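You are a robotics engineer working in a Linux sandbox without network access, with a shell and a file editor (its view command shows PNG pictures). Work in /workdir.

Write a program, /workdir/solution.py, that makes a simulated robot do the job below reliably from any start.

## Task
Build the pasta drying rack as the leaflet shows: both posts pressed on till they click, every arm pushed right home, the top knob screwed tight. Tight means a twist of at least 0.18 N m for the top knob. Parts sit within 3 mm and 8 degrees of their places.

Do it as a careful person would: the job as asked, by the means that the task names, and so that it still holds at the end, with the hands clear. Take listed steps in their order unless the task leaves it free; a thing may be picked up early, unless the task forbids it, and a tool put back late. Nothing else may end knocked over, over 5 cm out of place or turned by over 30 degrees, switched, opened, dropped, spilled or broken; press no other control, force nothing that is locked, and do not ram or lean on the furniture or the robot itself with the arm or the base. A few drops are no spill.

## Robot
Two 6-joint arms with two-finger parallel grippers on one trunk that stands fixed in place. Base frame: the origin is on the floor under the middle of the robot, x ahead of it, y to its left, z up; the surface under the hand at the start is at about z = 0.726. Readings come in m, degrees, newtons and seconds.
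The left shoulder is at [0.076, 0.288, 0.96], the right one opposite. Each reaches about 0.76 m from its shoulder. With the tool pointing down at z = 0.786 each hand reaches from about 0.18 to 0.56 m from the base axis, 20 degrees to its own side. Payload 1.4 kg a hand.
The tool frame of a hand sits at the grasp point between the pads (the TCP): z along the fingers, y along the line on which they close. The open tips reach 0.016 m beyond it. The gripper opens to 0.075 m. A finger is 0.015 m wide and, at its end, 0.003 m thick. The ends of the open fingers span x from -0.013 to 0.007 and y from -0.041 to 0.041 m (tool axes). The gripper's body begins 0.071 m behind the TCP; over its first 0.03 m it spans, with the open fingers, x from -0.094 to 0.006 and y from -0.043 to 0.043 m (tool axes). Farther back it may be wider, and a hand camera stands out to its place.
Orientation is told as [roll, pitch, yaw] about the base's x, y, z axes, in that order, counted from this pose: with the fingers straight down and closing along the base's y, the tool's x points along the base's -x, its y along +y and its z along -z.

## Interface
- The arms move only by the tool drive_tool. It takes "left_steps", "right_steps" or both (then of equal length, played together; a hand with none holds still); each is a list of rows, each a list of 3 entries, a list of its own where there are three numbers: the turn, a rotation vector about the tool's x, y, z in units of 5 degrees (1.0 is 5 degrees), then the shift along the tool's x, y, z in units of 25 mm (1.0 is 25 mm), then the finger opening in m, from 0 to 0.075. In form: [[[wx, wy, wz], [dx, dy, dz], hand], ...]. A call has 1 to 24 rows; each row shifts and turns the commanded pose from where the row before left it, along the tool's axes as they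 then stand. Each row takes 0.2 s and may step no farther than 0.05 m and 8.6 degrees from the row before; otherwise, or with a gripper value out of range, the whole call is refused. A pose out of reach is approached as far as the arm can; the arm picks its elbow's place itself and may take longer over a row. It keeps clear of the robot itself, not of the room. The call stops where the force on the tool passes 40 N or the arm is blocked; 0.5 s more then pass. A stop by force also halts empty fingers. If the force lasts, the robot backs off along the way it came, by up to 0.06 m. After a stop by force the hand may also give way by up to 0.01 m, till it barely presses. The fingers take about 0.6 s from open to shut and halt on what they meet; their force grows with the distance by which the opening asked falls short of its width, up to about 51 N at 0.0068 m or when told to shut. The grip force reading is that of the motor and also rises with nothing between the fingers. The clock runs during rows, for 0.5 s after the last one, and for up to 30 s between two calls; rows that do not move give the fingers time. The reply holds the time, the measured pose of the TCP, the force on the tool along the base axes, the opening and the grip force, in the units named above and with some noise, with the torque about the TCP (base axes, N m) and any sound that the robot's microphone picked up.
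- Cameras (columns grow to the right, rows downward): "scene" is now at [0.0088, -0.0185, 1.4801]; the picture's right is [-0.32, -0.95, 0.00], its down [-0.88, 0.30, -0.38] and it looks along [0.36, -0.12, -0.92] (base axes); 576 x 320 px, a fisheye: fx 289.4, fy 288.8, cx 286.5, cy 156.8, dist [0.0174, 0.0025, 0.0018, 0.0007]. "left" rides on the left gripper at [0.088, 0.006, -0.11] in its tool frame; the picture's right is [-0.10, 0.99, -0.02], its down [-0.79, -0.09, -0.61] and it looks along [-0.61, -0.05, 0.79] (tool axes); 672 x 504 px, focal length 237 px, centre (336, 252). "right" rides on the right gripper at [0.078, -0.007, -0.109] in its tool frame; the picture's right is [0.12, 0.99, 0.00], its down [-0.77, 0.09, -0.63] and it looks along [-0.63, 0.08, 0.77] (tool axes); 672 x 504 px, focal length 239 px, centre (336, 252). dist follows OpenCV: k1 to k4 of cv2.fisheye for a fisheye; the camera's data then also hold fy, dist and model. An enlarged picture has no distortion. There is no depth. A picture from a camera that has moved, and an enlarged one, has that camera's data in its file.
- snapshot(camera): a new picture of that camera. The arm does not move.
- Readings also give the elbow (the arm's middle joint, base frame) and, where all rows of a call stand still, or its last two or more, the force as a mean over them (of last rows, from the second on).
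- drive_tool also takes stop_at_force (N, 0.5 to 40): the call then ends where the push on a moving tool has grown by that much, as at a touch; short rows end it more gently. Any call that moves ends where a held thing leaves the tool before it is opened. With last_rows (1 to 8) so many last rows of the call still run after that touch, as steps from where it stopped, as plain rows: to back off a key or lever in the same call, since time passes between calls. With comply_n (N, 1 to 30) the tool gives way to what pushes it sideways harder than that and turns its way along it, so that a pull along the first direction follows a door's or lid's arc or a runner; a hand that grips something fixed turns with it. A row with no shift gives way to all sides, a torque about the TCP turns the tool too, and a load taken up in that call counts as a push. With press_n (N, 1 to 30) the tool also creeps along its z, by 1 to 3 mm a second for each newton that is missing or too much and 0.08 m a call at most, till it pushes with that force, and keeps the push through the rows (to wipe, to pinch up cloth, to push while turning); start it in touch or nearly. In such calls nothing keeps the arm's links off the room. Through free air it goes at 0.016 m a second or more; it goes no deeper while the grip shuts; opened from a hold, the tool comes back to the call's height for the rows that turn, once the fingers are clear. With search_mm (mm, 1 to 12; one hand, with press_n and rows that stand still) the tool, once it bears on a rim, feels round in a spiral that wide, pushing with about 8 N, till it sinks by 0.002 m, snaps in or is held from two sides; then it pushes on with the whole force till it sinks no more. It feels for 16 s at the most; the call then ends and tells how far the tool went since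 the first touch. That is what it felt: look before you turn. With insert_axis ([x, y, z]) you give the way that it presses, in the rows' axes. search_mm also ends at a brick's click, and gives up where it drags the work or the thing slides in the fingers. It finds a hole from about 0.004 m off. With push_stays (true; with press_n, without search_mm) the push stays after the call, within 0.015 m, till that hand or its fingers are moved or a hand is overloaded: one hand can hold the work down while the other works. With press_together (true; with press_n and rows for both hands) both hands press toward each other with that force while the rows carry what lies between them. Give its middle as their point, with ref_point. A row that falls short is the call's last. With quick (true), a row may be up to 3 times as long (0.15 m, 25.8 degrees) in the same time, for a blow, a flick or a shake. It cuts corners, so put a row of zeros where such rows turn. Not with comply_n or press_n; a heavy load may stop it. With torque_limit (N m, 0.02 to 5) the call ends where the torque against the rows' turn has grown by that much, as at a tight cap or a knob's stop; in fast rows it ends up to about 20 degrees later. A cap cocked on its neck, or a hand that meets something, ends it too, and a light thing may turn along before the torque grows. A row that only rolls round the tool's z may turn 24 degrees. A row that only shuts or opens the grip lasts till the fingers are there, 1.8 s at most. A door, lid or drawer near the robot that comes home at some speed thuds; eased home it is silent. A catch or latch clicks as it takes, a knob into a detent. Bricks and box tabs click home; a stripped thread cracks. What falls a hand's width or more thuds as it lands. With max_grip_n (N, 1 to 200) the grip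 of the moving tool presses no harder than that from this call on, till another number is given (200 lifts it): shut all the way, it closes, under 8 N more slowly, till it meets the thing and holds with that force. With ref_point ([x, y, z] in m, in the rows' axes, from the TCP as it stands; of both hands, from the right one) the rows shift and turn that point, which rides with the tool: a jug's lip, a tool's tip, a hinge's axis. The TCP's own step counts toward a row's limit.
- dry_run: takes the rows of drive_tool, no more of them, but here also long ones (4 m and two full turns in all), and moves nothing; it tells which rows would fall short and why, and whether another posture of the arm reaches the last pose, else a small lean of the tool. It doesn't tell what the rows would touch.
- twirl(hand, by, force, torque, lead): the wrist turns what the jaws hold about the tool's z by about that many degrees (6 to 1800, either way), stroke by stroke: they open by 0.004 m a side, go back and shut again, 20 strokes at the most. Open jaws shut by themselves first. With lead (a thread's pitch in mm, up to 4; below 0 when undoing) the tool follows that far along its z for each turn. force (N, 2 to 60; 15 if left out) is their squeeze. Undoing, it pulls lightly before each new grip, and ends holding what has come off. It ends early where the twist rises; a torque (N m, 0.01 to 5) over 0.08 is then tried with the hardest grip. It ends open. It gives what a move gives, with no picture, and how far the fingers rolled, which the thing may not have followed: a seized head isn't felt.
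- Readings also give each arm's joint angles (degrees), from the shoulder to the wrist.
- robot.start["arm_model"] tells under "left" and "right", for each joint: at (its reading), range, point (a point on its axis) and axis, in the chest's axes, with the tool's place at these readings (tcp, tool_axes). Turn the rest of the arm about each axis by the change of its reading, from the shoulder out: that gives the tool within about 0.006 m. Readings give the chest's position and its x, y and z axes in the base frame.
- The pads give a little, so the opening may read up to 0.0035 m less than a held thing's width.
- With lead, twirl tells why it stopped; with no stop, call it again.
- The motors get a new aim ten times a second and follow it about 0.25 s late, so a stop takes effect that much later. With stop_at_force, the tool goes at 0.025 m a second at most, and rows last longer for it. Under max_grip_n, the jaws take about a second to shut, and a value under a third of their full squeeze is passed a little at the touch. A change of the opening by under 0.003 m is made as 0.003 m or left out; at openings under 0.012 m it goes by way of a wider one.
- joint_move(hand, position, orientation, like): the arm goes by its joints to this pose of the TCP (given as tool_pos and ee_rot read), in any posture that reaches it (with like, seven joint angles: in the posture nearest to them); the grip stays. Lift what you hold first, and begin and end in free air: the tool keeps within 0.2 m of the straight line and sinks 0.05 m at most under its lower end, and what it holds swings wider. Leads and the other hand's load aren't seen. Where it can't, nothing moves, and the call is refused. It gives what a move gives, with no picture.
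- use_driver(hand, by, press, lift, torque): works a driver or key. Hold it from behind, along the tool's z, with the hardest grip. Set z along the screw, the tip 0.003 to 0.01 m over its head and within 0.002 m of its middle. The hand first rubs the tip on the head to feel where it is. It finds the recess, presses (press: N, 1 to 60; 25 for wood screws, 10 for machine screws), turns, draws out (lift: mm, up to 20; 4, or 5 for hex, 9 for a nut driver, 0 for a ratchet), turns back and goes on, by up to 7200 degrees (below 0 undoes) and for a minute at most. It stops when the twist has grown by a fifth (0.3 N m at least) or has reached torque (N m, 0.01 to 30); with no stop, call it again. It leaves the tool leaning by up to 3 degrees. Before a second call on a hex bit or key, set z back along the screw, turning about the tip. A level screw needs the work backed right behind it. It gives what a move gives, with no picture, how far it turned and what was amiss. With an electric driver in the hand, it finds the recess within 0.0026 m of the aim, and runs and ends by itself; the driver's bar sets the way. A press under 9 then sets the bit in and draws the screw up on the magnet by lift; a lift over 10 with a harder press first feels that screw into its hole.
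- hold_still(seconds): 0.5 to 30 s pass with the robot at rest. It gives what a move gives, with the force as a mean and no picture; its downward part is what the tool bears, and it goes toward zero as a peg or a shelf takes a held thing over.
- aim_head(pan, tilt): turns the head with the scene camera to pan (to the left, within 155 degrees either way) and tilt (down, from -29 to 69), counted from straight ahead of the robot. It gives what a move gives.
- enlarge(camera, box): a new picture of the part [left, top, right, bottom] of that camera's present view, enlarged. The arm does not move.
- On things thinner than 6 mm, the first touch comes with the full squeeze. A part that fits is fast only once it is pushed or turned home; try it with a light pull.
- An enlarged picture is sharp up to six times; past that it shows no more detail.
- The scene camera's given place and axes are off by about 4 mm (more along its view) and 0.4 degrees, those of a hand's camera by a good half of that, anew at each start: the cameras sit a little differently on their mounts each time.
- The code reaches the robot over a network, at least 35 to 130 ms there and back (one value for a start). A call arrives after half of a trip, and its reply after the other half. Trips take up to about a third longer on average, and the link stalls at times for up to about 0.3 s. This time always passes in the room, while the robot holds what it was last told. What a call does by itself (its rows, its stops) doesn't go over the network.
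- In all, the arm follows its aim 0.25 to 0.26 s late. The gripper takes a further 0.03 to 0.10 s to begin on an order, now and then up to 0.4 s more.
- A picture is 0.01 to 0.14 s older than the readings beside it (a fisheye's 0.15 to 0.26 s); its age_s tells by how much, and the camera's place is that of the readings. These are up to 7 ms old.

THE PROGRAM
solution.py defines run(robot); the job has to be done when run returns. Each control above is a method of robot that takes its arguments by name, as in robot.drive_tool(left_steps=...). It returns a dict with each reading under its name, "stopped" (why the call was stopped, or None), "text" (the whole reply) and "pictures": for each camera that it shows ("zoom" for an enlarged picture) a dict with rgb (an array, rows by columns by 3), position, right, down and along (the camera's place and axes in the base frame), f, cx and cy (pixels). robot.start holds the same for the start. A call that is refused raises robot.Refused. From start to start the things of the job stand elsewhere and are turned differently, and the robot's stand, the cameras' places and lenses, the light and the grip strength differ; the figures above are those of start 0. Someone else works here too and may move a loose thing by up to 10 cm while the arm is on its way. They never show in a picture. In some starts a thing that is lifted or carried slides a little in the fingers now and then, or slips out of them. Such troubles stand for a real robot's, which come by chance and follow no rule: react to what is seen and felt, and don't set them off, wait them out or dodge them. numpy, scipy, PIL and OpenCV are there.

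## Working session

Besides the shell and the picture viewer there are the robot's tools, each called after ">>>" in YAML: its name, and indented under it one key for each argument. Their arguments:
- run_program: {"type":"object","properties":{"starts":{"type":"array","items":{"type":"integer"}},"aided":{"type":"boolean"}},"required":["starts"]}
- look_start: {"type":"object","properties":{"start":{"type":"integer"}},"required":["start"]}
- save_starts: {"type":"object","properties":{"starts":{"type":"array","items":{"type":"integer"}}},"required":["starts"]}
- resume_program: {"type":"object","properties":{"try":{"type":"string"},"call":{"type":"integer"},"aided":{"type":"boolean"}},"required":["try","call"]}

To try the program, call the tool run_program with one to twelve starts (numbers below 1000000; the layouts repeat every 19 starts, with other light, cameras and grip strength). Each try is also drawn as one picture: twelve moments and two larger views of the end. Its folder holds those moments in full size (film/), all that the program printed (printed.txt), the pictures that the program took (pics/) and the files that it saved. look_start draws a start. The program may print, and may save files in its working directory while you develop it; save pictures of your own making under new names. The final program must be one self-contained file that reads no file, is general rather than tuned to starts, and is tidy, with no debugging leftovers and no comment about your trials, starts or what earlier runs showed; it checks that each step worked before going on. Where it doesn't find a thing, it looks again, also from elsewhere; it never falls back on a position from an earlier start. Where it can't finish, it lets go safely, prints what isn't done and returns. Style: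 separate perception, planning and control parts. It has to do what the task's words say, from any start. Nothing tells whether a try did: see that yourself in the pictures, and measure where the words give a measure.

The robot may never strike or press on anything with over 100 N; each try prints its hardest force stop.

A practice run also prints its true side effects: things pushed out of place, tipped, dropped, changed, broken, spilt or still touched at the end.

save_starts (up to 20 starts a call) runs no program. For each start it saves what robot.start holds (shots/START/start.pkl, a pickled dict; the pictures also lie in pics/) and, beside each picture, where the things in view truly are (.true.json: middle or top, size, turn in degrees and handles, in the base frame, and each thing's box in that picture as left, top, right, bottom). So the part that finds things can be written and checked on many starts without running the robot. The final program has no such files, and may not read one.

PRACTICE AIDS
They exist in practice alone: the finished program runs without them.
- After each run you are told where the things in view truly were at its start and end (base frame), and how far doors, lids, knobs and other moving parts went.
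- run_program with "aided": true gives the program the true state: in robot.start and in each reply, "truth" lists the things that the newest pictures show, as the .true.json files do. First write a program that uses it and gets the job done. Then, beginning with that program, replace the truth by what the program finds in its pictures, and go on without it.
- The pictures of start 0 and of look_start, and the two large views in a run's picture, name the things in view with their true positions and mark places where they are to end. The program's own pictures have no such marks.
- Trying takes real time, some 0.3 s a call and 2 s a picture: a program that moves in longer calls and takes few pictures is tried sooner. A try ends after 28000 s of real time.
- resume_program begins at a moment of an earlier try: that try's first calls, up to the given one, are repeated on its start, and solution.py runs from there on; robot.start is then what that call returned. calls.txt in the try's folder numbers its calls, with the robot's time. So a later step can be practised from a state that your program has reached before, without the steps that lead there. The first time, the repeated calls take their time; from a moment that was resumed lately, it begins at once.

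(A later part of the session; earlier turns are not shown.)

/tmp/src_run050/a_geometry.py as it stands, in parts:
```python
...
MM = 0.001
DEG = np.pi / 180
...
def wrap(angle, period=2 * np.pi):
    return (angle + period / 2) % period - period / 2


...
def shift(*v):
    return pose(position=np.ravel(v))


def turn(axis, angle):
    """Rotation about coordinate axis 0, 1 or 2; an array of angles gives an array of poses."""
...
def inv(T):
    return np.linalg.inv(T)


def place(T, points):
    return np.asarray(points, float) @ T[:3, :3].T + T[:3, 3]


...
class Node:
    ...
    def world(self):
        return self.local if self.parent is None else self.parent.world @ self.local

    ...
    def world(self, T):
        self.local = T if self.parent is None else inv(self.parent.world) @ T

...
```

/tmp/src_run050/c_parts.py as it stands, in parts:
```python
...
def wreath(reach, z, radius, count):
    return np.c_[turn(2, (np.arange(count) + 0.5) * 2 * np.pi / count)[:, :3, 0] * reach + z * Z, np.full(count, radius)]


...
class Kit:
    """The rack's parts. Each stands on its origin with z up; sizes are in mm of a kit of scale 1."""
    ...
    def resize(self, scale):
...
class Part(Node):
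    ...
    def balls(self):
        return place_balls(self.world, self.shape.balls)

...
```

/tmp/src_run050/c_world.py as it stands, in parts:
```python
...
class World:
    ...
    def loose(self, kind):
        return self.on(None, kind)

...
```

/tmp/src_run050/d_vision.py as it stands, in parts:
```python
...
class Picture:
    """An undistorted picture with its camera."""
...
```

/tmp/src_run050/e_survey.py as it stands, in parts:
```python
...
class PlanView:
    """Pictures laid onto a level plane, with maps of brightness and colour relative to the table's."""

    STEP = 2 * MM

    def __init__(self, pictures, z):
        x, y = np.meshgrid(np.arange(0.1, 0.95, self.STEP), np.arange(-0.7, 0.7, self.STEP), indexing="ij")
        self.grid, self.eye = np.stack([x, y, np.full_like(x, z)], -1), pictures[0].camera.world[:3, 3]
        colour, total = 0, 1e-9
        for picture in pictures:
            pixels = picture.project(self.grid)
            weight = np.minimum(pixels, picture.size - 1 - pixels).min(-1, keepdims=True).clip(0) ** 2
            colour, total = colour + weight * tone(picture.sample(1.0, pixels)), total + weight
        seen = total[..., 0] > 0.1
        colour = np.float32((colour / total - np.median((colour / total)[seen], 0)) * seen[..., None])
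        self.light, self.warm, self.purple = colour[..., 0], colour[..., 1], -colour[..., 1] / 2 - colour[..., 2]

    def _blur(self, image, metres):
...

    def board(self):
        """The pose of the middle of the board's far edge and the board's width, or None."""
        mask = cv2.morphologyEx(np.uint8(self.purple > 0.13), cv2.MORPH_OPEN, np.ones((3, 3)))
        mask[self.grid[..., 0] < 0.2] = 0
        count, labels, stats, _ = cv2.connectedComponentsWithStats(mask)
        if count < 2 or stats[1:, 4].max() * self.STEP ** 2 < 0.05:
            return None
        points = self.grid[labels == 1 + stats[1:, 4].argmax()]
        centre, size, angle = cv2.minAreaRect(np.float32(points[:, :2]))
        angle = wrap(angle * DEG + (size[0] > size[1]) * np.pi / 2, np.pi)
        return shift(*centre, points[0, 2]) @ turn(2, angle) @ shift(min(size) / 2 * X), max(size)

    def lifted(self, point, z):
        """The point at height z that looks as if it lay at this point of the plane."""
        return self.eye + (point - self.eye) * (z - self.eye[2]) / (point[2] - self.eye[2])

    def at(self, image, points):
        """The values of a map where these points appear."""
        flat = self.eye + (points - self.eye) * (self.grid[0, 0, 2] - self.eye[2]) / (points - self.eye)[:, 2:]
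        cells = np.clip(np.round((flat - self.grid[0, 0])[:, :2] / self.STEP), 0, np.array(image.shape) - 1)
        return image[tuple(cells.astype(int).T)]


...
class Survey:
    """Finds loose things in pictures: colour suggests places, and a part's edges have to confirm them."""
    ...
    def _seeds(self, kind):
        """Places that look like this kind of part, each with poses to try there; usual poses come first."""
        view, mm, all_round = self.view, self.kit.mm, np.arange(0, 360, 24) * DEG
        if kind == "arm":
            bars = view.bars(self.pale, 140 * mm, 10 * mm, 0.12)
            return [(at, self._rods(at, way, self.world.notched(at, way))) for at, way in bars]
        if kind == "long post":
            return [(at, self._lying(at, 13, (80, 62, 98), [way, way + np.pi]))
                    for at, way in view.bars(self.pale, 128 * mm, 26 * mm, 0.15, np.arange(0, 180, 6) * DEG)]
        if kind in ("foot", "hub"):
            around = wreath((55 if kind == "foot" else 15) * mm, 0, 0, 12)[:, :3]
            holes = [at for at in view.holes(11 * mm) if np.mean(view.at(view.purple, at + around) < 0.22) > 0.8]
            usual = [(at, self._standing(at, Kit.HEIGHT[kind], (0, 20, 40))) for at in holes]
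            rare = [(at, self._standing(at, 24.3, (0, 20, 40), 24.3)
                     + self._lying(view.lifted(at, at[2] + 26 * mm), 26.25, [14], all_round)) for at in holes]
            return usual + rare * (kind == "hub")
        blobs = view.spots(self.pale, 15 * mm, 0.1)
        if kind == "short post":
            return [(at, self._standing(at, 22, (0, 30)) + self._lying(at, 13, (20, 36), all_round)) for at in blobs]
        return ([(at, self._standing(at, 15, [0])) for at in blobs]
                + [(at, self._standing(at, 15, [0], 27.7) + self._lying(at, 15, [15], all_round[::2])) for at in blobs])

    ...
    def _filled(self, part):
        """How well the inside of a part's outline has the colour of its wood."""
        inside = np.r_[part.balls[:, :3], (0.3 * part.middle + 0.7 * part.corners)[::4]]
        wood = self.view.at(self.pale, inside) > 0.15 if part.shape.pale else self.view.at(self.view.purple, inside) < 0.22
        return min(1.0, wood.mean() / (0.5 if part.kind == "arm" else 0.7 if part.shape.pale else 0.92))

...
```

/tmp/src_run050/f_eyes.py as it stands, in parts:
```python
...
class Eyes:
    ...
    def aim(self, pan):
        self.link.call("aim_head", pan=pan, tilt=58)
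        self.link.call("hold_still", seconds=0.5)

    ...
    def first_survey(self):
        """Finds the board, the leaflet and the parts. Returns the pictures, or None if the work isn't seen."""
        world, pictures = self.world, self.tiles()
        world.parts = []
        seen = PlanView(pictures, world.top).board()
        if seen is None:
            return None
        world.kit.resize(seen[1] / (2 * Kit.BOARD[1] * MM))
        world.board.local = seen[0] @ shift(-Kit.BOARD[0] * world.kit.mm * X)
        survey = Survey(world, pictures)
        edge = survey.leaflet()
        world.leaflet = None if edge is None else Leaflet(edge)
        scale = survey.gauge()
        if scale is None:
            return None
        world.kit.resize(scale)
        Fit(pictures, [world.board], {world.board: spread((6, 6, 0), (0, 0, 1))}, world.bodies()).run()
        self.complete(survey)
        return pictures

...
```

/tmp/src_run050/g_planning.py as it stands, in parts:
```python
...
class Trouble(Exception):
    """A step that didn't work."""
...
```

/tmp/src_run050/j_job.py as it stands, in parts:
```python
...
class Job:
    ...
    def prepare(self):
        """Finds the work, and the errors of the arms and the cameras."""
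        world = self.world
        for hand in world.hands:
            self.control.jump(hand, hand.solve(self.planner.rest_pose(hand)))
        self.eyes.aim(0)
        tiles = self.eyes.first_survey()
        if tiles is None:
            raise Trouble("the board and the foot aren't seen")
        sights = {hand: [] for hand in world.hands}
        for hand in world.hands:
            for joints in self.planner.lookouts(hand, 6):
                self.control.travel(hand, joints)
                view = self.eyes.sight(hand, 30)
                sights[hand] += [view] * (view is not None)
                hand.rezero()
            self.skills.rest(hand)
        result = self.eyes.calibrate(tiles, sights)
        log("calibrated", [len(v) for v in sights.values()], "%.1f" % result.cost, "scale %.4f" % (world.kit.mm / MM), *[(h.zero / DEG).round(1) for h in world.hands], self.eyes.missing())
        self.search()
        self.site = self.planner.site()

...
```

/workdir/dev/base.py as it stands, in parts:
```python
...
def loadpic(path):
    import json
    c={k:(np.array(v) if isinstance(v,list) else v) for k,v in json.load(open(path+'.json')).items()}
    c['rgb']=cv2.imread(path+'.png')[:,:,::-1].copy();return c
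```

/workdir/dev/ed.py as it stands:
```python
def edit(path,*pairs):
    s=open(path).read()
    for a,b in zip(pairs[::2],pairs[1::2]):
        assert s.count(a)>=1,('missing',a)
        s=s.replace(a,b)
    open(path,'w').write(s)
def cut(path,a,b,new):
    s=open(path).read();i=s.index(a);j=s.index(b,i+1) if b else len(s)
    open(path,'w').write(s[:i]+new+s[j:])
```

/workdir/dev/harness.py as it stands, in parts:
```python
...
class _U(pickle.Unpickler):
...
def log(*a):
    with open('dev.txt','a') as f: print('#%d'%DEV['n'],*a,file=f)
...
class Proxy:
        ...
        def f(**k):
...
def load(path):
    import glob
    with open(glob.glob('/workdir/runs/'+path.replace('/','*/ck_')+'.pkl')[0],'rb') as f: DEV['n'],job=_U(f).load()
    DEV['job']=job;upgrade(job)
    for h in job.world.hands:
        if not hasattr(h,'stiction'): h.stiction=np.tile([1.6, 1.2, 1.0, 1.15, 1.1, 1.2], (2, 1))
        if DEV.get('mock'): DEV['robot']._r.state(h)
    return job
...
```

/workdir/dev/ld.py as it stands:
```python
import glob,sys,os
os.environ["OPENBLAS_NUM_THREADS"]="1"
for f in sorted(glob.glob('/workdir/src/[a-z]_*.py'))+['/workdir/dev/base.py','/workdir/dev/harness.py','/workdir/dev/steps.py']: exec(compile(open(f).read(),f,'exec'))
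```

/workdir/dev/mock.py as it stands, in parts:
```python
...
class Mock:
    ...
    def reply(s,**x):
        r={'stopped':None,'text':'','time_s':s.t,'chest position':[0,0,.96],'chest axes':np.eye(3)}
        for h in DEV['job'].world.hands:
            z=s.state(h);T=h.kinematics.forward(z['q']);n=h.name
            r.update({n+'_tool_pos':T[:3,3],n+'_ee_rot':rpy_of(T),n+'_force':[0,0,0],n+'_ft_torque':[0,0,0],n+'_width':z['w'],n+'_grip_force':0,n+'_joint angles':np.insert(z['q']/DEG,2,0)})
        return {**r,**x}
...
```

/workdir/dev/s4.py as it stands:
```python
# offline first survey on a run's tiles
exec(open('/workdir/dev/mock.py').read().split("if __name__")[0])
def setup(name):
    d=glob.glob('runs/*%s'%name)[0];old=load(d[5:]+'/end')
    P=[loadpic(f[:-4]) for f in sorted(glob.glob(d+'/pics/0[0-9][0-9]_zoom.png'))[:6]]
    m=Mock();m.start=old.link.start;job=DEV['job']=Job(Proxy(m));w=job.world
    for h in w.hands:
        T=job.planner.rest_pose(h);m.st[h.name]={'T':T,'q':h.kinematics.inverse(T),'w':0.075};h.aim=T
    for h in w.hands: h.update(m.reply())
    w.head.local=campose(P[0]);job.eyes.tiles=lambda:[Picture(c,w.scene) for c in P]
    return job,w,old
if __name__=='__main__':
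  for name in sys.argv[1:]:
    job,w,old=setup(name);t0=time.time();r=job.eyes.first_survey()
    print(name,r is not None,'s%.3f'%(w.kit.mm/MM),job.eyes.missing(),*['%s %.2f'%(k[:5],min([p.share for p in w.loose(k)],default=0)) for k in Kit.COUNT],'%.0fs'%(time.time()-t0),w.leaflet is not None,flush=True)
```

View /workdir/view/a.png

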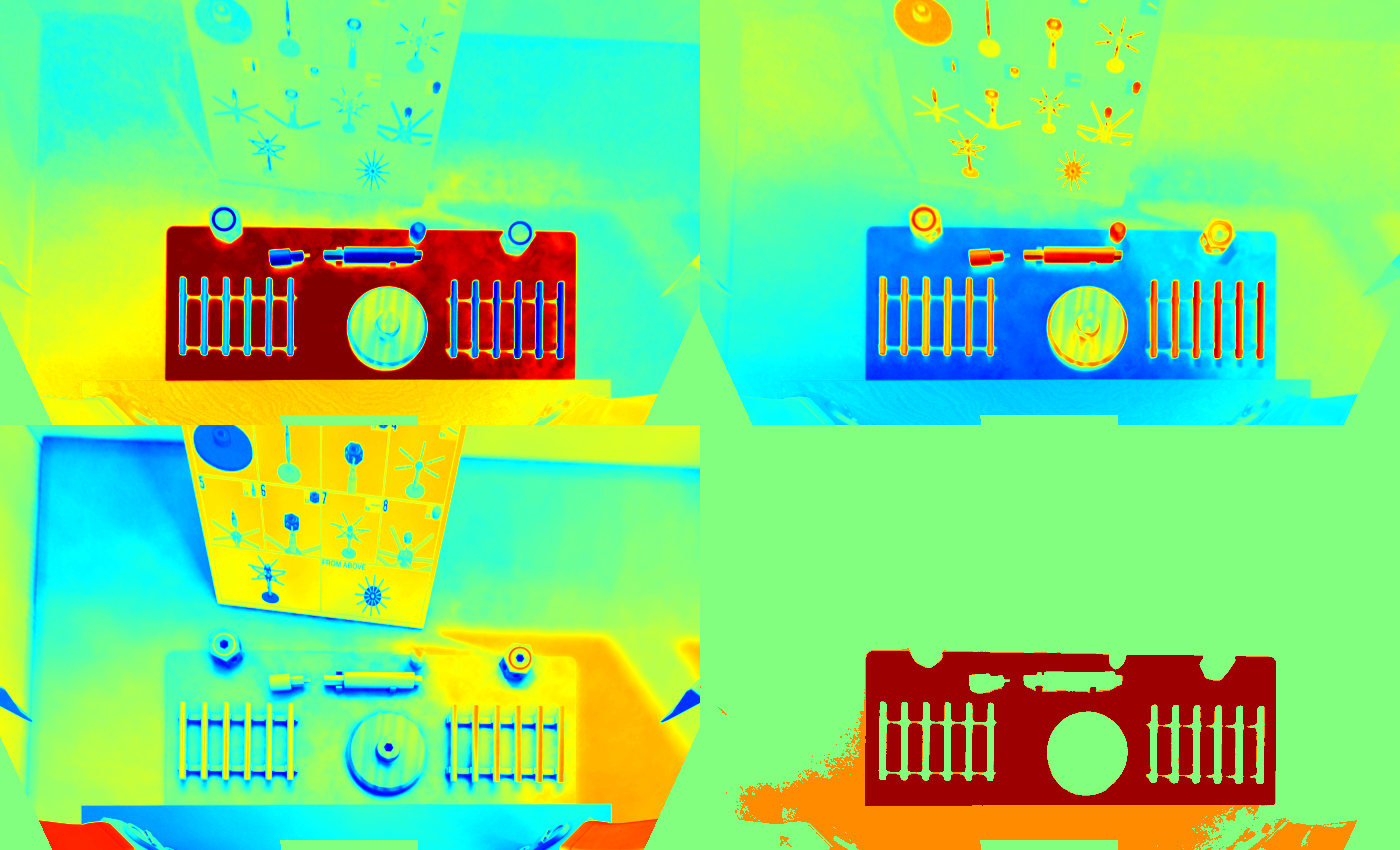

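```bash
cd /workdir && cat > /tmp/a.py <<'EOF'
exec(open('/workdir/dev/s4.py').read().split("if __name__=='__main__':\n  for")[0])
def stat(name,w,tiles):
    v=PlanView(tiles,w.top+12*MM);mm=w.kit.mm
    g=place(inv(w.board.world),v.grid)/mm
    inn=(np.abs(g[...,1])<375)&(g[...,0]>50)&(g[...,0]<138)&(np.abs(g[...,1])>220)
    sides=[np.median(v.purple[inn&(g[...,1]*s>0)]) for s in(1,-1)]
    out=((np.abs(g[...,1])>405)|(g[...,0]>165))&(np.abs(g[...,1])<450)&(g[...,0]<200)&(v.grid[...,0]>0.2)
    ring=lambda p:np.percentile(v.at(v.purple,p.middle+(0,0,0.012)+wreath((55 if p.kind=='foot' else 15)*mm,0,0,12)[:,:3]),85)
    S=Survey(w,tiles)
    pale=lambda k:min([np.percentile(v.at(S.pale,np.r_[p.balls[:,:3],(0.3*p.middle+0.7*p.corners)[::4]]),40) for p in w.loose(k)],default=np.nan)
    print(name,'board %.2f %.2f'%tuple(sides),'table %.2f'%np.percentile(v.purple[out],98),'dark',*['%.2f'%ring(p) for p in w.parts if p.kind in('foot','hub')],'pale',*['%.2f'%pale(k) for k in('arm','long post','short post','knob')],flush=True)
for d in sorted(glob.glob('runs/*/ck_cal.pkl')):
    n=d.split('/')[1]
    if int(n[:3])<44: continue
    try:
        old=load(n+'/cal');P=[loadpic(f[:-4]) for f in sorted(glob.glob('runs/'+n+'/pics/0[0-9][0-9]_zoom.png'))[:6]]
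        stat(n,old.world,[Picture(c,old.world.scene) for c in P])
    except Exception as e: print(n,e)
for s in range(19):
    L=pickle.load(open(glob.glob(f'runs/00[78]_start{s if s!=1 else 20}/log.pkl')[0],'rb'));job=_U(open(f'worlds/{s}.pkl','rb')).load()[1]
    stat(s,job.world,[Picture(c,job.world.scene) for c in L[2:]])
EOF
python /tmp/a.py
```

```text
044_start100 board 0.57 0.52 table 0.05 dark -0.02 0.05 -0.12 pale 0.70 0.70 0.70 0.70
044_start101 board 0.49 0.42 table 0.09 dark 0.01 -0.07 -0.05 pale 0.70 0.70 0.70 0.70
044_start102 board 0.37 0.34 table 0.02 dark 0.03 -0.02 -0.07 pale 0.70 0.70 0.70 0.70
048_start103 board 0.50 0.40 table 0.03 dark 0.02 -0.15 -0.02 pale 0.70 0.70 0.70 0.70
048_start104 board 0.00 0.04 table 0.39 dark 0.36 0.02 0.00 pale 0.00 0.01 0.01 0.28
048_start105 board 0.33 0.37 table 0.07 dark 0.02 -0.13 0.04 pale 0.70 0.70 0.46 0.70
048_start106 board 0.35 0.34 table 0.02 dark -0.01 -0.10 -0.03 pale 0.60 0.70 0.68 0.67
048_start107 board 0.36 0.34 table 0.03 dark 0.03 -0.07 -0.07 pale 0.65 0.70 0.60 0.70
048_start108 board 0.44 0.39 table 0.05 dark 0.09 -0.45 -0.30 pale 0.70 0.70 0.65 0.70
048_start109 board 0.47 0.44 table 0.06 dark 0.02 -0.07 -0.17 pale 0.67 0.70 0.68 0.70
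048_start110 board 0.58 0.50 table 0.05 dark 0.08 0.10 -0.06 pale 0.70 0.70 0.58 0.70
048_start111 board 0.54 0.50 table 0.10 dark 0.06 0.08 -0.16 pale 0.68 0.70 0.70 0.70
048_start112 board 0.50 0.44 table 0.03 dark 0.04 -0.18 0.08 pale 0.70 0.70 0.69 0.70
048_start113 board 0.34 0.35 table 0.01 dark -0.00 -0.02 -0.05 pale 0.64 0.70 0.70 0.70
048_start120 board 0.60 0.54 table 0.06 dark -0.11 -0.06 0.03 pale 0.70 0.70 0.70 0.70
050_start190 board 0.52 0.47 table 0.08 dark -0.12 -0.09 0.08 pale 0.70 0.70 0.68 0.70
050_start191 board 0.40 0.42 table 0.06 dark 0.03 -0.10 -0.19 pale 0.64 0.70 0.70 0.70
050_start192 board 0.52 0.45 table 0.05 dark 0.04 -0.02 0.04 pale 0.70 0.70 0.70 0.70
050_start193 board 0.46 0.48 table 0.03 dark -0.05 -0.09 -0.07 pale 0.70 0.70 0.70 0.70
050_start194 board 0.41 0.42 table 0.03 dark 0.00 -0.06 -0.01 pale 0.70 0.70 0.63 0.70
050_start195 board 0.46 0.43 table 0.07 dark -0.01 -0.03 0.03 pale 0.70 0.70 0.66 0.70
050_start198 board 0.58 0.49 table 0.06 dark -0.00 -0.22 0.07 pale 0.70 0.70 0.70 0.70
050_start199 board 0.42 0.41 table 0.04 dark -0.03 0.01 -0.24 pale 0.70 0.70 0.62 0.70
050_start200 board 0.52 0.50 table 0.04 dark 0.01 -0.20 -0.04 pale 0.70 0.70 0.54 0.70
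050_start206 board 0.37 0.31 table 0.04 dark -0.02 -0.01 -0.14 pale 0.61 0.67 0.69 0.70
050_start208 board 0.37 0.30 table 0.02 dark 0.03 -0.05 -0.06 pale 0.60 0.70 0.70 0.70
0 board 0.44 0.41 table 0.06 dark -0.07 -0.04 -0.01 pale 0.70 0.70 0.56 0.70
1 board 0.44 0.49 table 0.07 dark 0.07 -0.17 -0.10 pale 0.70 0.70 0.70 0.70
2 board 0.46 0.36 table 0.08 dark 0.04 0.08 -0.10 pale 0.64 0.70 0.63 0.70
3 board 0.43 0.45 table 0.07 dark 0.08 -0.01 0.02 pale 0.70 0.70 0.67 0.70
4 board 0.40 0.43 table 0.05 dark 0.04 -0.11 -0.01 pale 0.68 0.70 0.70 0.70
5 board 0.40 0.39 table 0.02 dark -0.02 -0.03 -0.21 pale 0.55 0.70 0.69 0.70
6 board 0.41 0.35 table 0.06 dark 0.03 -0.01 0.01 pale 0.64 0.69 0.51 0.70
7 board 0.48 0.48 table 0.09 dark 0.04 -0.02 0.09 pale 0.70 0.70 0.70 0.70
8 board 0.47 0.43 table 0.09 dark 0.03 -0.17 0.14 pale 0.70 0.70 0.70 0.70
9 board 0.45 0.41 table 0.08 dark -0.10 0.01 -0.20 pale 0.70 0.70 0.70 0.70
10 board 0.42 0.51 table 0.08 dark 0.03 -0.22 -0.05 pale 0.70 0.70 0.44 0.70
11 board 0.47 0.42 table 0.03 dark 0.03 0.03 -0.11 pale 0.70 0.70 0.70 0.70
12 board 0.49 0.47 table 0.07 dark 0.06 -0.09 0.06 pale 0.60 0.70 0.47 0.70
13 board 0.40 0.34 table 0.07 dark 0.09 -0.25 -0.26 pale 0.65 0.70 0.70 0.70
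14 board 0.54 0.54 table 0.05 dark 0.07 -0.10 -0.06 pale 0.70 0.70 0.70 0.70
15 board 0.48 0.41 table 0.09 dark 0.03 0.06 -0.06 pale 0.70 0.70 0.62 0.70
16 board 0.43 0.44 table 0.02 dark -0.03 -0.03 -0.14 pale 0.65 0.70 0.70 0.70
17 board 0.37 0.37 table 0.06 dark 0.06 -0.16 -0.04 pale 0.65 0.70 0.61 0.70
18 board 0.38 0.43 table 0.03 dark 0.04 -0.03 -0.00 pale 0.70 0.70 0.70 0.70
```

```bash
cd /workdir && cat > /tmp/e3.py <<'EOF'
import sys; sys.path.insert(0,'/workdir/dev')
from ed import *
S='/workdir/src/'
edit(S+'e_survey.py','''        self.light, self.warm, self.purple = colour[..., 0], colour[..., 1], -colour[..., 1] / 2 - colour[..., 2]
''','''        self.light, self.warm, purple = colour[..., 0], colour[..., 1], -colour[..., 1] / 2 - colour[..., 2]
        self.purple = purple / max(np.percentile(purple[seen], 95), 0.25)
''','''with maps of brightness and colour relative to the table's."""''','''with maps of brightness and colour relative to the table's; the board's purple is 1."""''',
'view.purple, at + around) < 0.22','view.purple, at + around) < 0.5','self.view.purple, inside) < 0.22','self.view.purple, inside) < 0.5')
cut(S+'e_survey.py','    def board(self)','    def lifted','''    def board(self):
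        """The pose of the middle of the board's far edge and the scale that its width tells, or None."""
        for level in (0.42, 0.6, 0.28):
            mask = cv2.morphologyEx(np.uint8((self.purple > level) & (self.grid[..., 0] > 0.2)), cv2.MORPH_OPEN, np.ones((3, 3)))
            count, labels, stats, _ = cv2.connectedComponentsWithStats(mask)
            if count > 1 and stats[1:, 4].max() * self.STEP ** 2 > 0.05:
                points = self.grid[labels == 1 + stats[1:, 4].argmax()]
                centre, size, angle = cv2.minAreaRect(np.float32(points[:, :2]))
                angle, scale = wrap(angle * DEG + (size[0] > size[1]) * np.pi / 2, np.pi), max(size) / (2 * Kit.BOARD[1] * MM)
                if 0.87 < scale < 1.17:
                    return shift(*centre, points[0, 2]) @ turn(2, angle) @ shift(min(size) / 2 * X), scale
        return None

''')
edit(S+'f_eyes.py','world.kit.resize(seen[1] / (2 * Kit.BOARD[1] * MM))','world.kit.resize(seen[1])')
edit(S+'j_job.py','''        self.eyes.aim(0)
        tiles = self.eyes.first_survey()
        if tiles is None:
            raise Trouble("the board and the foot aren't seen")
''','''        for pan in (0, 15, -15):
            self.eyes.aim(pan)
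            tiles = self.eyes.first_survey()
            if tiles:
                break
        else:
            raise Trouble("the board and the foot aren't seen")
''')
EOF
python /tmp/e3.py; python dev/s4.py 050_start197 050_start208 050_start206; dev/lg 050_start206 | awk -F'[# ]' '$2>=270 && $2<=345' | grep -v "creep" | cut -c1-170
```

```text
050_start197 True s1.061 {} foot 0.84 long  0.93 hub 0.86 arm 0.98 short 0.80 knob 0.93 16s True
050_start208 True s1.049 {} foot 0.92 long  0.93 hub 0.84 arm 0.96 short 0.84 knob 0.91 10s True
050_start206 True s1.043 {} foot 0.93 long  0.90 hub 0.84 arm 0.91 short 0.86 knob 0.96 9s True
#271 in hand arm 1.00 [-7.2 1.7 -3.6 0.7 5.1 0.2]
#272 in hand arm 0.74 [-0.4 0.1 -0.1 0.2 -0.1 -0.1]
#275 in hand arm 0.88 [-2.1 -0.1 -0.1 -0.1 0.8 0. ]
#278 in hand arm 0.90 [-0.2 0.2 0. 0.2 -0.3 0. ]
#280 look 0.83(169)/0.93(521) 1.00(26)/0.91(53) [2.9 6.4 43.6 -1.2 -0.4 -0.4] doubt 1.02 [312.6 33.8 749.4]
#286 look 0.96(269)/0.93(519) 0.96(52)/0.88(48) [1.6 -1.4 18.8 -1.7 -1.3 0.3] doubt 0.72 [312.4 33.6 749.5]
#290 look 0.94(287)/0.93(520) 0.97(52)/0.86(50) [0.2 -0.2 17.5 -0.2 -1.2 -0.4] doubt 0.69 [312.6 33.8 749.5]
#293 lean 0.0 True [-0. -0.2 11.8 0.1 0.1 0.3] [4.65 1.81 1.97]
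#294 lean 0.75 True [-0.4 0.5 7.4 0.2 0. -0.1] [4.98 0.92 1.1 ]
#295 lean 0 True [-0.2 0.2 7.7 0.2 0. -0. ] [2.19 -0.25 0.69]
#297 look 0.97(314)/0.93(516) 0.95(57)/0.97(37) [0.9 -0.4 11.2 0.3 -0.5 0.3] doubt 0.72 [312.5 29.7 749.6]
#299 look 0.90(104)/0.92(518) 0.99(20)/0.00(0) [2.8 -3.8 40.5 -0.3 -0.2 -0.1] doubt 1.28 [312.5 29.8 749.7]
#306 look 0.98(121)/0.94(511) 1.00(19)/1.00(6) [-1.6 -0.9 19.7 0. 1.5 -0.5] doubt 1.19 [312.8 29.9 749.6]
#310 look 0.94(142)/0.94(484) 1.00(16)/0.00(0) [1. -0.1 16.2 -0.1 0.2 0.6] doubt 1.11 [312.9 30. 749.6]
#314 look 0.96(148)/0.94(489) 1.00(16)/0.00(0) [-0.1 0.8 17.5 0.3 -0.1 0.9] doubt 1.12 [312.8 30. 749.6]
#317 look 0.96(143)/0.94(490) 1.00(15)/0.00(0) [-0.2 0.3 17.4 -0.1 0. 0.9] doubt 1.12 [312.8 30. 749.6]
#320 lean 0.0 True [0.3 -0.4 10.4 0.2 -0.1 -0.2] [-3.36 -5.77 -1.85]
#321 lean 0 True [0.2 0.9 11.3 0.3 -0. -0.3] [-1.11 -1.05 -1.09]
#323 look 0.94(158)/0.94(450) 1.00(6)/1.00(5) [-0.5 0.2 12.5 0.7 0.5 -0.2] doubt 1.46 [312.5 29.9 749.6]
#324 lean 3.5999999999999996 True [0.5 0.3 9.5 -0.2 -0.4 0.2] [-0.8 -1.5 11.5 -0. -0.2 -0.3] [1.34 3.2 1.49] [-2.61 -8.24 -1.79]
#325 lean 7.800000000000001 True [0.5 0.5 9.4 -0.1 -0.4 0.2] [-0.9 -1.5 11.5 0.1 -0.2 -0.3] [-0.17 9.34 1.36] [-1.91 -11.51 0.75]
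#326 lean 12 True [0.9 1.9 7.5 0.5 -0.3 9.9] [-0.1 -0.6 10.1 -0.1 0. 9.8] [-6.47 10.76 -0.75] [5.22 -7.94 2.95]
#327 lean 12 True [0.8 2.4 5.2 -0.2 -0.1 -9. ] [0.6 -1.2 9.3 -0.1 0.1 -9.9] [4.01 12.45 2.88] [-5.61 -15.82 -2.56]
#328 lean 13 True [-0.1 1.4 4.9 0.8 -0.2 9.3] [-0.6 -0.8 6.7 0.1 0.2 9.8] [-6.26 12.29 0.01] [4.75 -8.96 3.84]
#329 lean 13 True [0.1 2.3 2.7 -0.4 0.1 -9. ] [-0.6 -1.5 5.5 -0.1 0.1 -10.2] [4.13 13.95 3.06] [-5.67 -16.9 -2.64]
#330 lean 14 True [-0.7 1.5 2.3 0.6 -0.2 9. ] [-1.6 -1.1 2.9 0.1 0.6 9.8] [-6.46 13.12 0.05] [4.85 -9.8 4.37]
#331 lean 14 True [-0.2 1. -0.3 -0.4 0.2 -9.3] [-1.9 -2.2 3.5 -0.3 -0.1 -10. ] [4.05 15.01 3.04] [-6.06 -18.53 -1.16]
#332 lean 15 True [-0.8 0.9 -1.1 0.9 -0. 9.2] [-2.3 -1.2 2.2 0.1 0.1 9.7] [-6.34 14.21 -0.73] [4.72 -11.35 4.25]
#333 lean 15 True [-0.5 0.2 -2.5 -0.7 -0.2 -8. ] [-1.8 -1.8 3.9 -0.1 -0.2 -10.3] [4.19 16.53 3. ] [-5.91 -19.74 -2.31]
#334 drive_tool {'left hand out of reach, approached as far as the arm can': 'row 2 (row 2: the arm would meet the other arm; short by 0.004 m and 2.0 degrees)', 'right h
#335 Trouble: the robot refused joint_move: it found no way there; nothing moved
#335 checkpoint trouble335 t=773 cpu=62
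#338 drive_tool {'left hand out of reach, approached as far as the arm can': 'row 1 (row 1: the arm would meet the other arm; short by 0.029 m and 7.0 degrees)'}
#339 Trouble: the robot refused joint_move: it found no way there; nothing moved
#339 checkpoint trouble339 t=784 cpu=62
#342 drive_tool {'left hand out of reach, approached as far as the arm can': 'row 1 (row 1: the arm would meet the other arm; short by 0.011 m and 2.0 degrees)'}
#343 Trouble: the robot refused joint_move: it found no way there; nothing moved
#343 checkpoint trouble343 t=794 cpu=62
```

```bash
cd /workdir && grep -h "^#334 \|hold arm" runs/050_start206/dev.txt | cut -c1-600;  dev/lg 050_start198 | awk -F'[# ]' '$2>=275 && $2<=300 || $2>=578 && $2<=581' | grep -v "creep" | cut -c1-270; grep -h "hold arm" runs/050_start198/dev.txt | head -3; python - <<'EOF'
import numpy as np,glob
np.set_printoptions(precision=1,suppress=True,linewidth=170)
d=np.loadtxt(glob.glob('runs/050_start206*/jl.txt')[0])
for r in d:
    if 332<=r[0]<=346: print(int(r[0]),int(r[1]),np.degrees(r[3:9]),np.degrees(r[9:15]),r[15:18])
EOF
sed -n 332,348p runs/050_start206/calls.txt | cut -c1-200
```

```text
#256 hold arm left 2.4 99.9 tilt 115 30 [0.295 0.194 0.752]
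#258 hold arm right 3.2 62.2 tilt 260 30 [ 0.303 -0.112  0.748]
#334 drive_tool {'left hand out of reach, approached as far as the arm can': 'row 2 (row 2: the arm would meet the other arm; short by 0.004 m and 2.0 degrees)', 'right hand out of reach, approached as far as the arm can': 'row 2 (row 2: the arm would meet the other arm; short by 0.006 m and 3.0 degrees)'}
#276 look 0.93(92)/0.92(437) 1.00(22)/1.00(6) [0.8 -0.4 11.3 0.2 -0.3 -0.2] doubt 1.64 [325.4 60. 742.4]
#277 lean 3.5999999999999996 True [0.5 1.7 7.5 0.5 -0. 0.5] [0.4 -0.6 9.8 0.1 -0.3 -0. ] [2.98 1.44 2.23] [-0.23 -4.72 -1.76]
#278 drive_tool {'left hand out of reach, approached as far as the arm can': 'row 1 (row 1: the arm would meet the other arm; short by 0.014 m and 2.0 degrees)', 'right hand out of reach, ap
#279 Trouble: the robot refused joint_move: it found no way there; nothing moved
#279 checkpoint trouble279 t=602 cpu=50
#282 drive_tool {'left hand out of reach, approached as far as the arm can': 'row 1 (row 1: the arm would meet the other arm; short by 0.024 m and 5.0 degrees)'}
#283 Trouble: the robot refused joint_move: it found no way there; nothing moved
#283 checkpoint trouble283 t=609 cpu=50
#299 find turn [0.3 0.31 0.29 0.28 0.3 0.31 0.4 0.47 0.52 0.48 0.48 0.37 0.34 0.32 0.34]
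#299 find turn [0.6 0.59 0.58 0.58 0.58 0.58 0.59 0.6 0.65 0.66 0.66 0.61 0.59 0.57 0.55 0.52 0.5 0.5 0.51 0.54 0.63 0.66 0.75 0.81 0.81 0.81 0.71 0.63 0.59 0.55 0.55 0.55 0.56
#299 recovered {}
#299 face -10.010430623744337 [16.932 -23.821 -0. ]
#299 hold hub right 0.1 16.9 tilt 140 70 [0.309 0.089 0.897]
#578 lean 3.5999999999999996 True [1.1 0.4 7.4 -0. 0. 0.1] [-5.3 0.5 -2. -0.3 1.7 1. ] [-4.03 3.12 -2.9 ] [-3.73 -7.91 -1.18]
#579 drive_tool {'left hand out of reach, approached as far as the arm can': 'row 2 (row 2: the arm would meet the other arm; short by 0.005 m and 1.0 degrees)'}
#581 Trouble: a pose was out of reach
#581 checkpoint trouble581 t=1355 cpu=82
#192 hold arm left 3.2 58.7 tilt 260 29 [0.304 0.22  0.742]
#194 hold arm right 1.6 71.3 tilt 240 29 [ 0.339 -0.075  0.741]
#315 hold arm left 1.5 117.2 tilt 210 29 [0.31  0.155 0.902]
332 1 [ 13.4  15.3 105.9  70.5  51.9 105.4] [ 11.3  14.4 107.2  74.1  66.9 104.9] [-6.3 14.2 -0.7]
332 -1 [ 59.6  11.3 103.1  24.9  91.4 -41.2] [ 56.1  12.1 104.3  45.   99.7 -41.5] [  4.7 -11.3   4.2]
333 1 [ 17.7  -2.6 122.8  48.4  61.6 108.7] [ 14.3  -0.9 121.5  57.1  71.4 109. ] [ 4.2 16.5  3. ]
333 -1 [ 51.   25.1  82.5  50.6  71.4 -45. ] [ 48.6  23.7  86.   64.7  83.7 -44.8] [ -5.9 -19.7  -2.3]
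334 1 [ 13.7  15.3 105.8  70.2  50.9 105.5] [ 14.1  -0.2 120.7  57.9  71.3 108.6] [-6.7 14.8 -0.3]
334 -1 [ 59.7  11.2 103.1  23.6  90.7 -41.3] [ 48.9  23.   86.9  63.6  84.  -44.4] [  6.7 -11.    4.1]
336 1 [ 14.   -0.2 120.6  58.2  72.  108.6] [ 14.1   0.2 120.3  58.2  71.3 108.3] [-6.  14.3 -0.4]
337 1 [ 14.   -0.2 120.6  58.2  72.  108.6] [ 15.9   0.3 119.7  54.5  58.8 108.5] [-4.3  4.1 -0.7]
338 1 [ 10.9  -1.5 112.5  66.5  58.3 102.6] [ 15.9   0.3 119.7  54.5  58.8 108.5] [-3.5  1.2 -0.9]
340 1 [ 15.9   0.2 119.6  54.5  58.7 108.4] [ 15.9   0.3 119.7  54.6  58.8 108.5] [-3.1  1.2 -0.9]
341 1 [ 15.9   0.2 119.6  54.5  58.7 108.4] [ 15.9   0.2 119.8  54.1  58.6 108.4] [-2.6  0.8 -0.8]
342 1 [ 10.8  -1.6 112.7  66.2  58.1 102.5] [ 15.9   0.2 119.8  54.1  58.6 108.5] [-2.9  0.9 -0.8]
344 1 [ 15.9   0.2 119.7  54.1  58.6 108.4] [ 15.9   0.2 119.8  54.1  58.6 108.5] [-3.1  1.  -1.4]
345 1 [ 15.9   0.2 119.7  54.1  58.6 108.4] [ 15.9   0.2 119.8  54.1  58.6 108.5] [-1.7  1.5 -1.4]
346 1 [ 10.8  -1.6 112.7  66.2  58.1 102.5] [ 15.9   0.2 119.8  54.1  58.6 108.5] [-1.7  2.2 -1.6]
332 483.1 s drive_tool
333 485.7 s drive_tool
334 486.7 s drive_tool
335 488.3 s drive_tool
336 489.6 s drive_tool
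337 490.4 s drive_tool
338 491.9 s drive_tool
339 493.2 s drive_tool
340 494.0 s drive_tool
341 495.5 s drive_tool
342 496.8 s drive_tool
343 497.6 s drive_tool
344 499.1 s drive_tool
345 500.5 s drive_tool
346 501.3 s drive_tool
347 502.8 s drive_tool
348 503.9 s drive_tool
```

View /workdir/runs/050_start206/film.png

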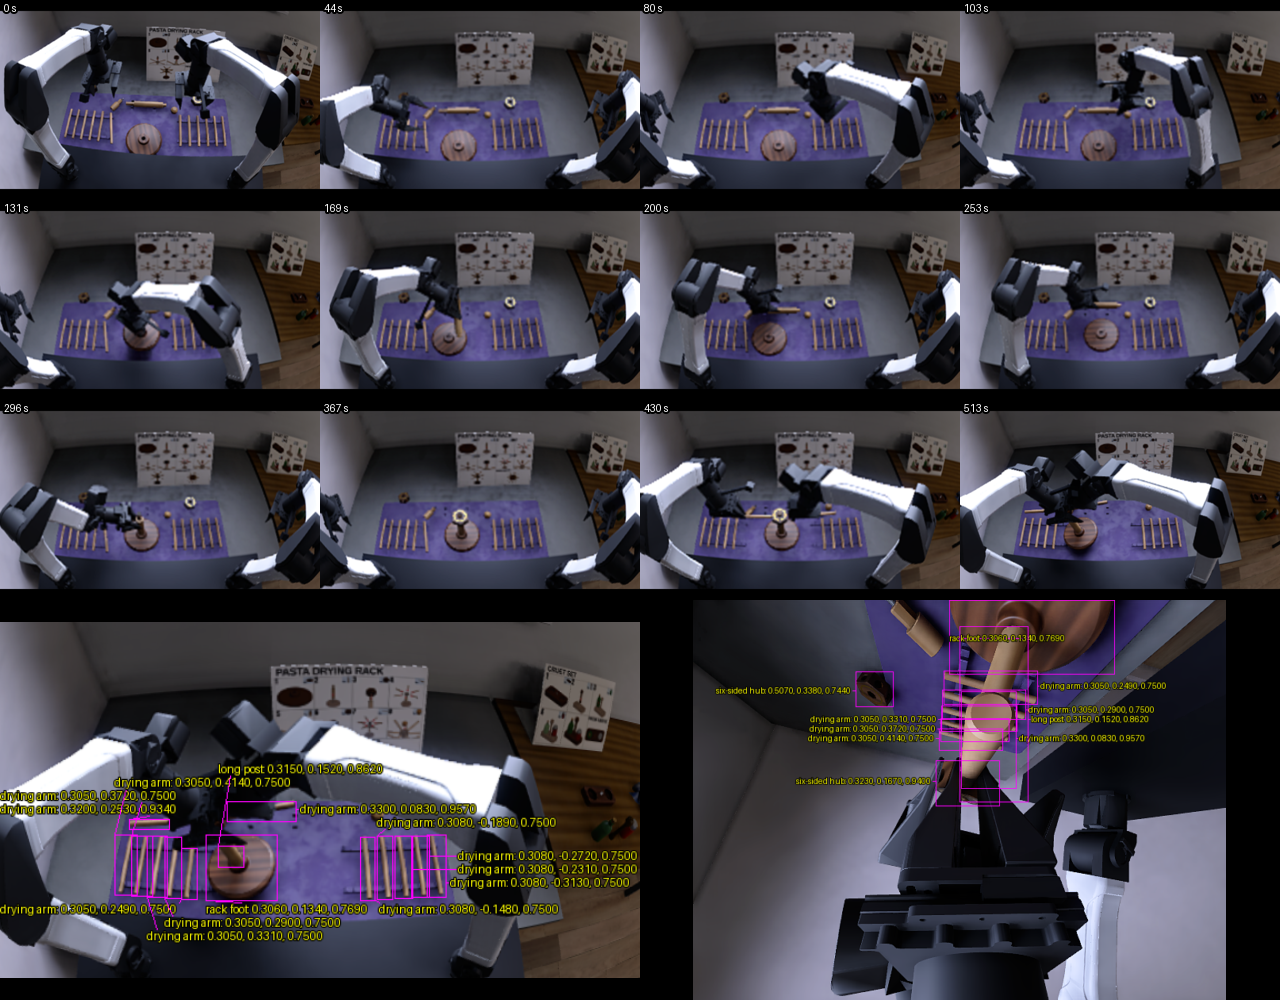

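```bash
cd /workdir && python - <<'EOF'
exec(open('dev/ld.py').read())
np.set_printoptions(precision=1,suppress=True,linewidth=170)
d=np.loadtxt(glob.glob('runs/050_start198*/jl.txt')[0])
for r in d:
    if 277<=r[0]<=288 or 578<=r[0]<=584: print(int(r[0]),int(r[1]),np.degrees(r[3:9]),np.degrees(r[9:15]),r[15:18])
job=load('050_start206/trouble335');print(job.link.reply['text'])
EOF
sed -n '277,289p;577,584p' runs/050_start198/calls.txt | tr '\n' '|'; dev/lg 050_start198 | awk -F'[# ]' '$2>=299 && $2<=581' | grep -v "creep\|lean\|locate\|take\|in hand" | cut -c1-150 | tail -32
```

```text
277 1 [ 40.6   4.1 115.   41.9  90.8 -39.7] [ 39.6   5.  115.   47.4  92.2 -40.9] [3.  1.4 2.2]
277 -1 [ 44.1  13.6 105.1  30.   68.  -59.4] [ 43.2  13.4 106.   33.5  71.8 -59.5] [-0.2 -4.7 -1.8]
278 1 [ 41.5   5.7 112.3  36.3  88.5 -39.3] [ 39.6   5.1 115.   47.4  92.3 -40.6] [1.5 3.1 1.1]
278 -1 [ 45.5  14.4 103.8  26.6  63.3 -58.7] [ 43.2  13.5 105.8  33.5  71.8 -59.5] [-0.9 -6.4 -1. ]
280 1 [ 39.6   5.  115.   47.9  92.6 -40.6] [ 39.7   5.  115.1  47.4  92.4 -40.4] [1.9 2.8 0.5]
281 1 [ 39.6   5.  115.   47.9  92.6 -40.6] [ 40.4   5.1 114.9  43.8  91.7 -40.3] [1.3 0.9 0.3]
282 1 [ 40.8   0.6 109.6  53.6  91.8 -39.9] [ 40.4   5.1 114.9  43.8  91.7 -40.3] [1.4 0.6 0.1]
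284 1 [ 40.4   4.9 114.9  43.6  91.7 -40.3] [ 40.4   5.  115.   43.7  91.6 -40.3] [ 2.   0.5 -1.2]
285 1 [ 40.4   4.9 114.9  43.6  91.7 -40.3] [ 40.4   4.9 115.   43.5  91.9 -40.2] [ 1.6 -0.  -0.7]
286 1 [ 40.8   0.4 109.6  53.4  92.  -39.8] [ 40.4  -1.3 109.8  51.1  91.5 -40. ] [ 1.7  0.  -0.2]
287 -1 [ 44.   13.4 105.6  31.2  68.6 -59.4] [ 44.9  13.5 105.7  29.9  66.4 -59.4] [-2.3 -2.6 -3. ]
288 -1 [ 44.   13.4 105.6  31.2  68.6 -59.4] [ 45.   13.5 105.6  28.1  64.6 -59.4] [-1.9 -2.8 -2.4]
578 1 [  6.6   2.4 123.   53.9  62.1 106.1] [  5.7   2.4 124.4  54.9  64.7 106.5] [-4.   3.1 -2.9]
578 -1 [ 51.8  23.3  94.8  43.2  93.7 -50.5] [ 51.4  22.3  96.1  45.4  95.1 -50.9] [-3.7 -7.9 -1.2]
579 1 [  7.9   2.7 122.7  52.5  58.6 107.8] [  5.8   2.3 124.3  54.9  64.6 106.8] [-3.7  8.1 -1. ]
579 -1 [ 54.1  24.8  92.1  41.7  91.2 -49. ] [ 51.9  23.6  93.9  47.6  95.9 -50. ] [ -2.9 -12.7  -1.1]
582 1 [  5.4   2.2 124.3  55.6  65.1 106.6] [  5.3   2.3 124.4  55.6  65.2 106.7] [-0.8  0.6 -0.1]
583 1 [  5.4   2.2 124.3  55.6  65.1 106.6] [  5.3   2.4 124.3  55.7  65.2 106.6] [ 0.4  0.9 -0.3]
584 1 [  1.4   0.4 116.4  67.2  65.5 102.3] [  1.4   1.  116.2  67.1  65.3 102.4] [ 0.7 -0.6  0.6]
time_s: 486.7
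left_tool_pos: [0.3096, 0.1415, 0.9333]
left_ee_rot: [4.6, 18.2, 94.9]
left_force: [-6.7, 14.8, -0.3]
left_ft_torque: [0.24, -0.16, 0.07]
left_width: 0.0105
left_grip_force: 54.1
left_joint angles: [14.1, -0.1, 0.0, 120.7, 57.9, 71.3, 108.6]
left_elbow: [0.0792, 0.295, 1.2241]
left hand out of reach, approached as far as the arm can: row 2 (row 2: the arm would meet the other arm; short by 0.004 m and 2.0 degrees)
right_tool_pos: [0.3133, -0.0298, 0.9313]
right_ee_rot: [-0.3, -8.8, 93.7]
right_force: [6.7, -11.0, 4.1]
right_ft_torque: [-0.03, 0.28, 0.05]
right_width: 0.0105
right_grip_force: 53.9
right_joint angles: [48.9, 23.0, 0.0, 86.9, 63.6, 84.1, -44.4]
right_elbow: [0.141, -0.2069, 1.203]
right hand out of reach, approached as far as the arm can: row 2 (row 2: the arm would meet the other arm; short by 0.006 m and 3.0 degrees)
left joints allow a turn about the tool's z of: [170.0, 0.0]
right joints allow a turn about the tool's z of: [170.0, 0.0]
chest position: [0.0001, 0.0001, 0.9599]
chest axes: [[1.0, 0.0, 0.0001], [0.0, 1.0, 0.0], [-0.0001, 0.0, 1.0]]
head pan, tilt: [0.0, 57.9]
277 373.8 s drive_tool|278 374.6 s drive_tool|279 376.0 s drive_tool|280 377.4 s drive_tool|281 378.1 s drive_tool|282 379.5 s drive_tool|283 380.9 s drive_tool|284 383.3 s drive_tool|285 384.6 s drive_tool|286 386.0 s drive_tool|287 388.4 s drive_tool|288 392.6 s drive_tool|289 393.5 s joint_move|577 770.6 s drive_tool|578 771.4 s joint_move|579 772.2 s joint_move|580 773.6 s drive_tool|581 775.0 s drive_tool|582 777.4 s drive_tool|583 778.7 s drive_tool|584 780.1 s drive_tool|#420 look 0.90(79)/0.94(636) 1.00(30)/0.79(15) [0.5 1. 17.6 0.2 1. 0.6] doubt 0.30 [325.8 61.6 742.4]
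#424 look 0.87(82)/0.93(635) 1.00(30)/0.80(15) [-0. 0.4 16.9 0.1 1.3 0.5] doubt 0.30 [325.4 61.5 742.5]
#432 look 0.57(90)/0.94(618) 1.00(21)/0.00(0) [-3.1 0.6 8.7 -0.6 0.8 0.2] doubt 2.19 [325.7 61.8 742.4]
#448 rack 0.79(686)/0.92(824)/0.92(764) [328. 68.1 742.4] lon0.7 arm1.5(0.95,0.86,19) arm0.3 arm0.4 arm2.1(0.79,0.59,29) hub0.5
#452 pair True [0.2 0.1 2.1 0.3 -0.2 -0. ] [-0. 0.1 1.5 0.6 -0.9 -0. ]
#452 checkpoint pair7 t=1066 cpu=73
#452 face 61.93561861934981 [-1.414 -3.291 -0. ]
#452 hold hub left 0.4 17.3 tilt 150 70 [0.328 0.068 0.898]
#456 rack 0.87(831)/0.94(673) [328.1 68.1 742.4] lon0.6 arm0.7 arm0.6 arm0.3 arm2.1 hub0.4
#466 rack 0.93(807)/0.93(447) [326.3 63.9 742.3] lon0.6 arm0.7 arm0.6 arm0.9 arm1.6 hub0.0
#468 face 0.8445310786679171 [-0.04 1.183 -0. ]
#468 hold arm left 3.6 84.2 tilt 115 29 [0.295 0.298 0.741]
#470 hold arm right 1.9 92.4 tilt 260 29 [0.348 -0.152 0.741]
#489 look 0.91(279)/0.94(848) 1.00(54)/0.97(67) [2.6 -0.9 39.1 0.1 -2.4 -0.4] doubt 0.67 [326. 63.7 742.3]
#500 look 0.96(414)/0.95(831) 1.00(66)/0.95(64) [1.1 -1.1 17.4 -0.2 -0.8 0.4] doubt 0.33 [326.3 64. 742.3]
#503 look 0.95(421)/0.95(833) 0.99(65)/0.96(64) [0.4 -0.4 16.9 0.2 -0.5 0.4] doubt 0.33 [326.3 64. 742.3]
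#510 look 0.96(477)/0.94(804) 1.00(50)/1.00(49) [1.1 -0.1 10.5 -0.3 0.3 0.3] doubt 0.71 [325.8 62.2 742.4]
#512 look 0.69(96)/0.95(820) 1.00(26)/0.85(19) [5.1 -1.5 41.4 0.2 -0.8 -0.9] doubt 0.33 [325.8 62.2 742.4]
#520 look 0.54(87)/0.95(759) 1.00(29)/0.45(14) [-3.6 -0. 17.7 0.1 1.1 -0. ] doubt 0.31 [325.7 62.3 742.4]
#526 look 0.51(92)/0.95(756) 1.00(27)/0.32(14) [-2.5 0.3 17.3 -0. 1.4 -0. ] doubt 0.34 [325.3 62.1 742.4]
#534 look 0.49(96)/0.95(753) 1.00(25)/0.72(7) [-1.9 -0.6 15.5 -0.1 1. 0.4] doubt 0.30 [325.3 62.1 742.5]
#538 look 0.50(98)/0.95(757) 1.00(29)/0.35(11) [-2. -0.6 16.7 0. 1. 0.2] doubt 0.32 [325.3 62.1 742.5]
#547 look 0.46(89)/0.95(743) 1.00(20)/0.00(0) [-2.3 -0.5 13.7 0.5 0.2 -0.5] doubt 2.23 [325.8 62.9 742.4]
#553 look 0.50(95)/0.96(734) 1.00(20)/0.00(0) [-2.1 0.5 12.1 0.3 -0. -0.2] doubt 2.18 [325.8 63. 742.4]
#558 look 0.54(97)/0.95(755) 1.00(27)/0.38(14) [-3.5 0.5 19.8 -0.2 1.4 -0.1] doubt 0.34 [325.4 63. 742.4]
#563 look 0.45(89)/0.95(748) 0.99(27)/0.50(10) [-3.4 -0.6 17.2 -0.2 0.9 0.6] doubt 0.38 [325.4 63. 742.4]
#568 look 0.44(96)/0.95(746) 1.00(27)/0.39(10) [-3.2 4.5 15. 0.6 0.8 1.2] doubt 0.45 [325.4 63. 742.4]
#571 look 0.50(97)/0.96(743) 1.00(27)/0.42(8) [-1. -0.1 14.8 -0.8 0.5 0.6] doubt 0.42 [325.4 63. 742.4]
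#577 look 0.49(95)/0.95(729) 1.00(18)/0.00(0) [-1. 0.1 9.4 -0.1 0.1 -0. ] doubt 2.19 [325.8 63.2 742.4]
#579 drive_tool {'left hand out of reach, approached as far as the arm can': 'row 2 (row 2: the arm would meet the other arm; short by 0.005 m and 1.0
#581 Trouble: a pose was out of reach
#581 checkpoint trouble581 t=1355 cpu=82
```

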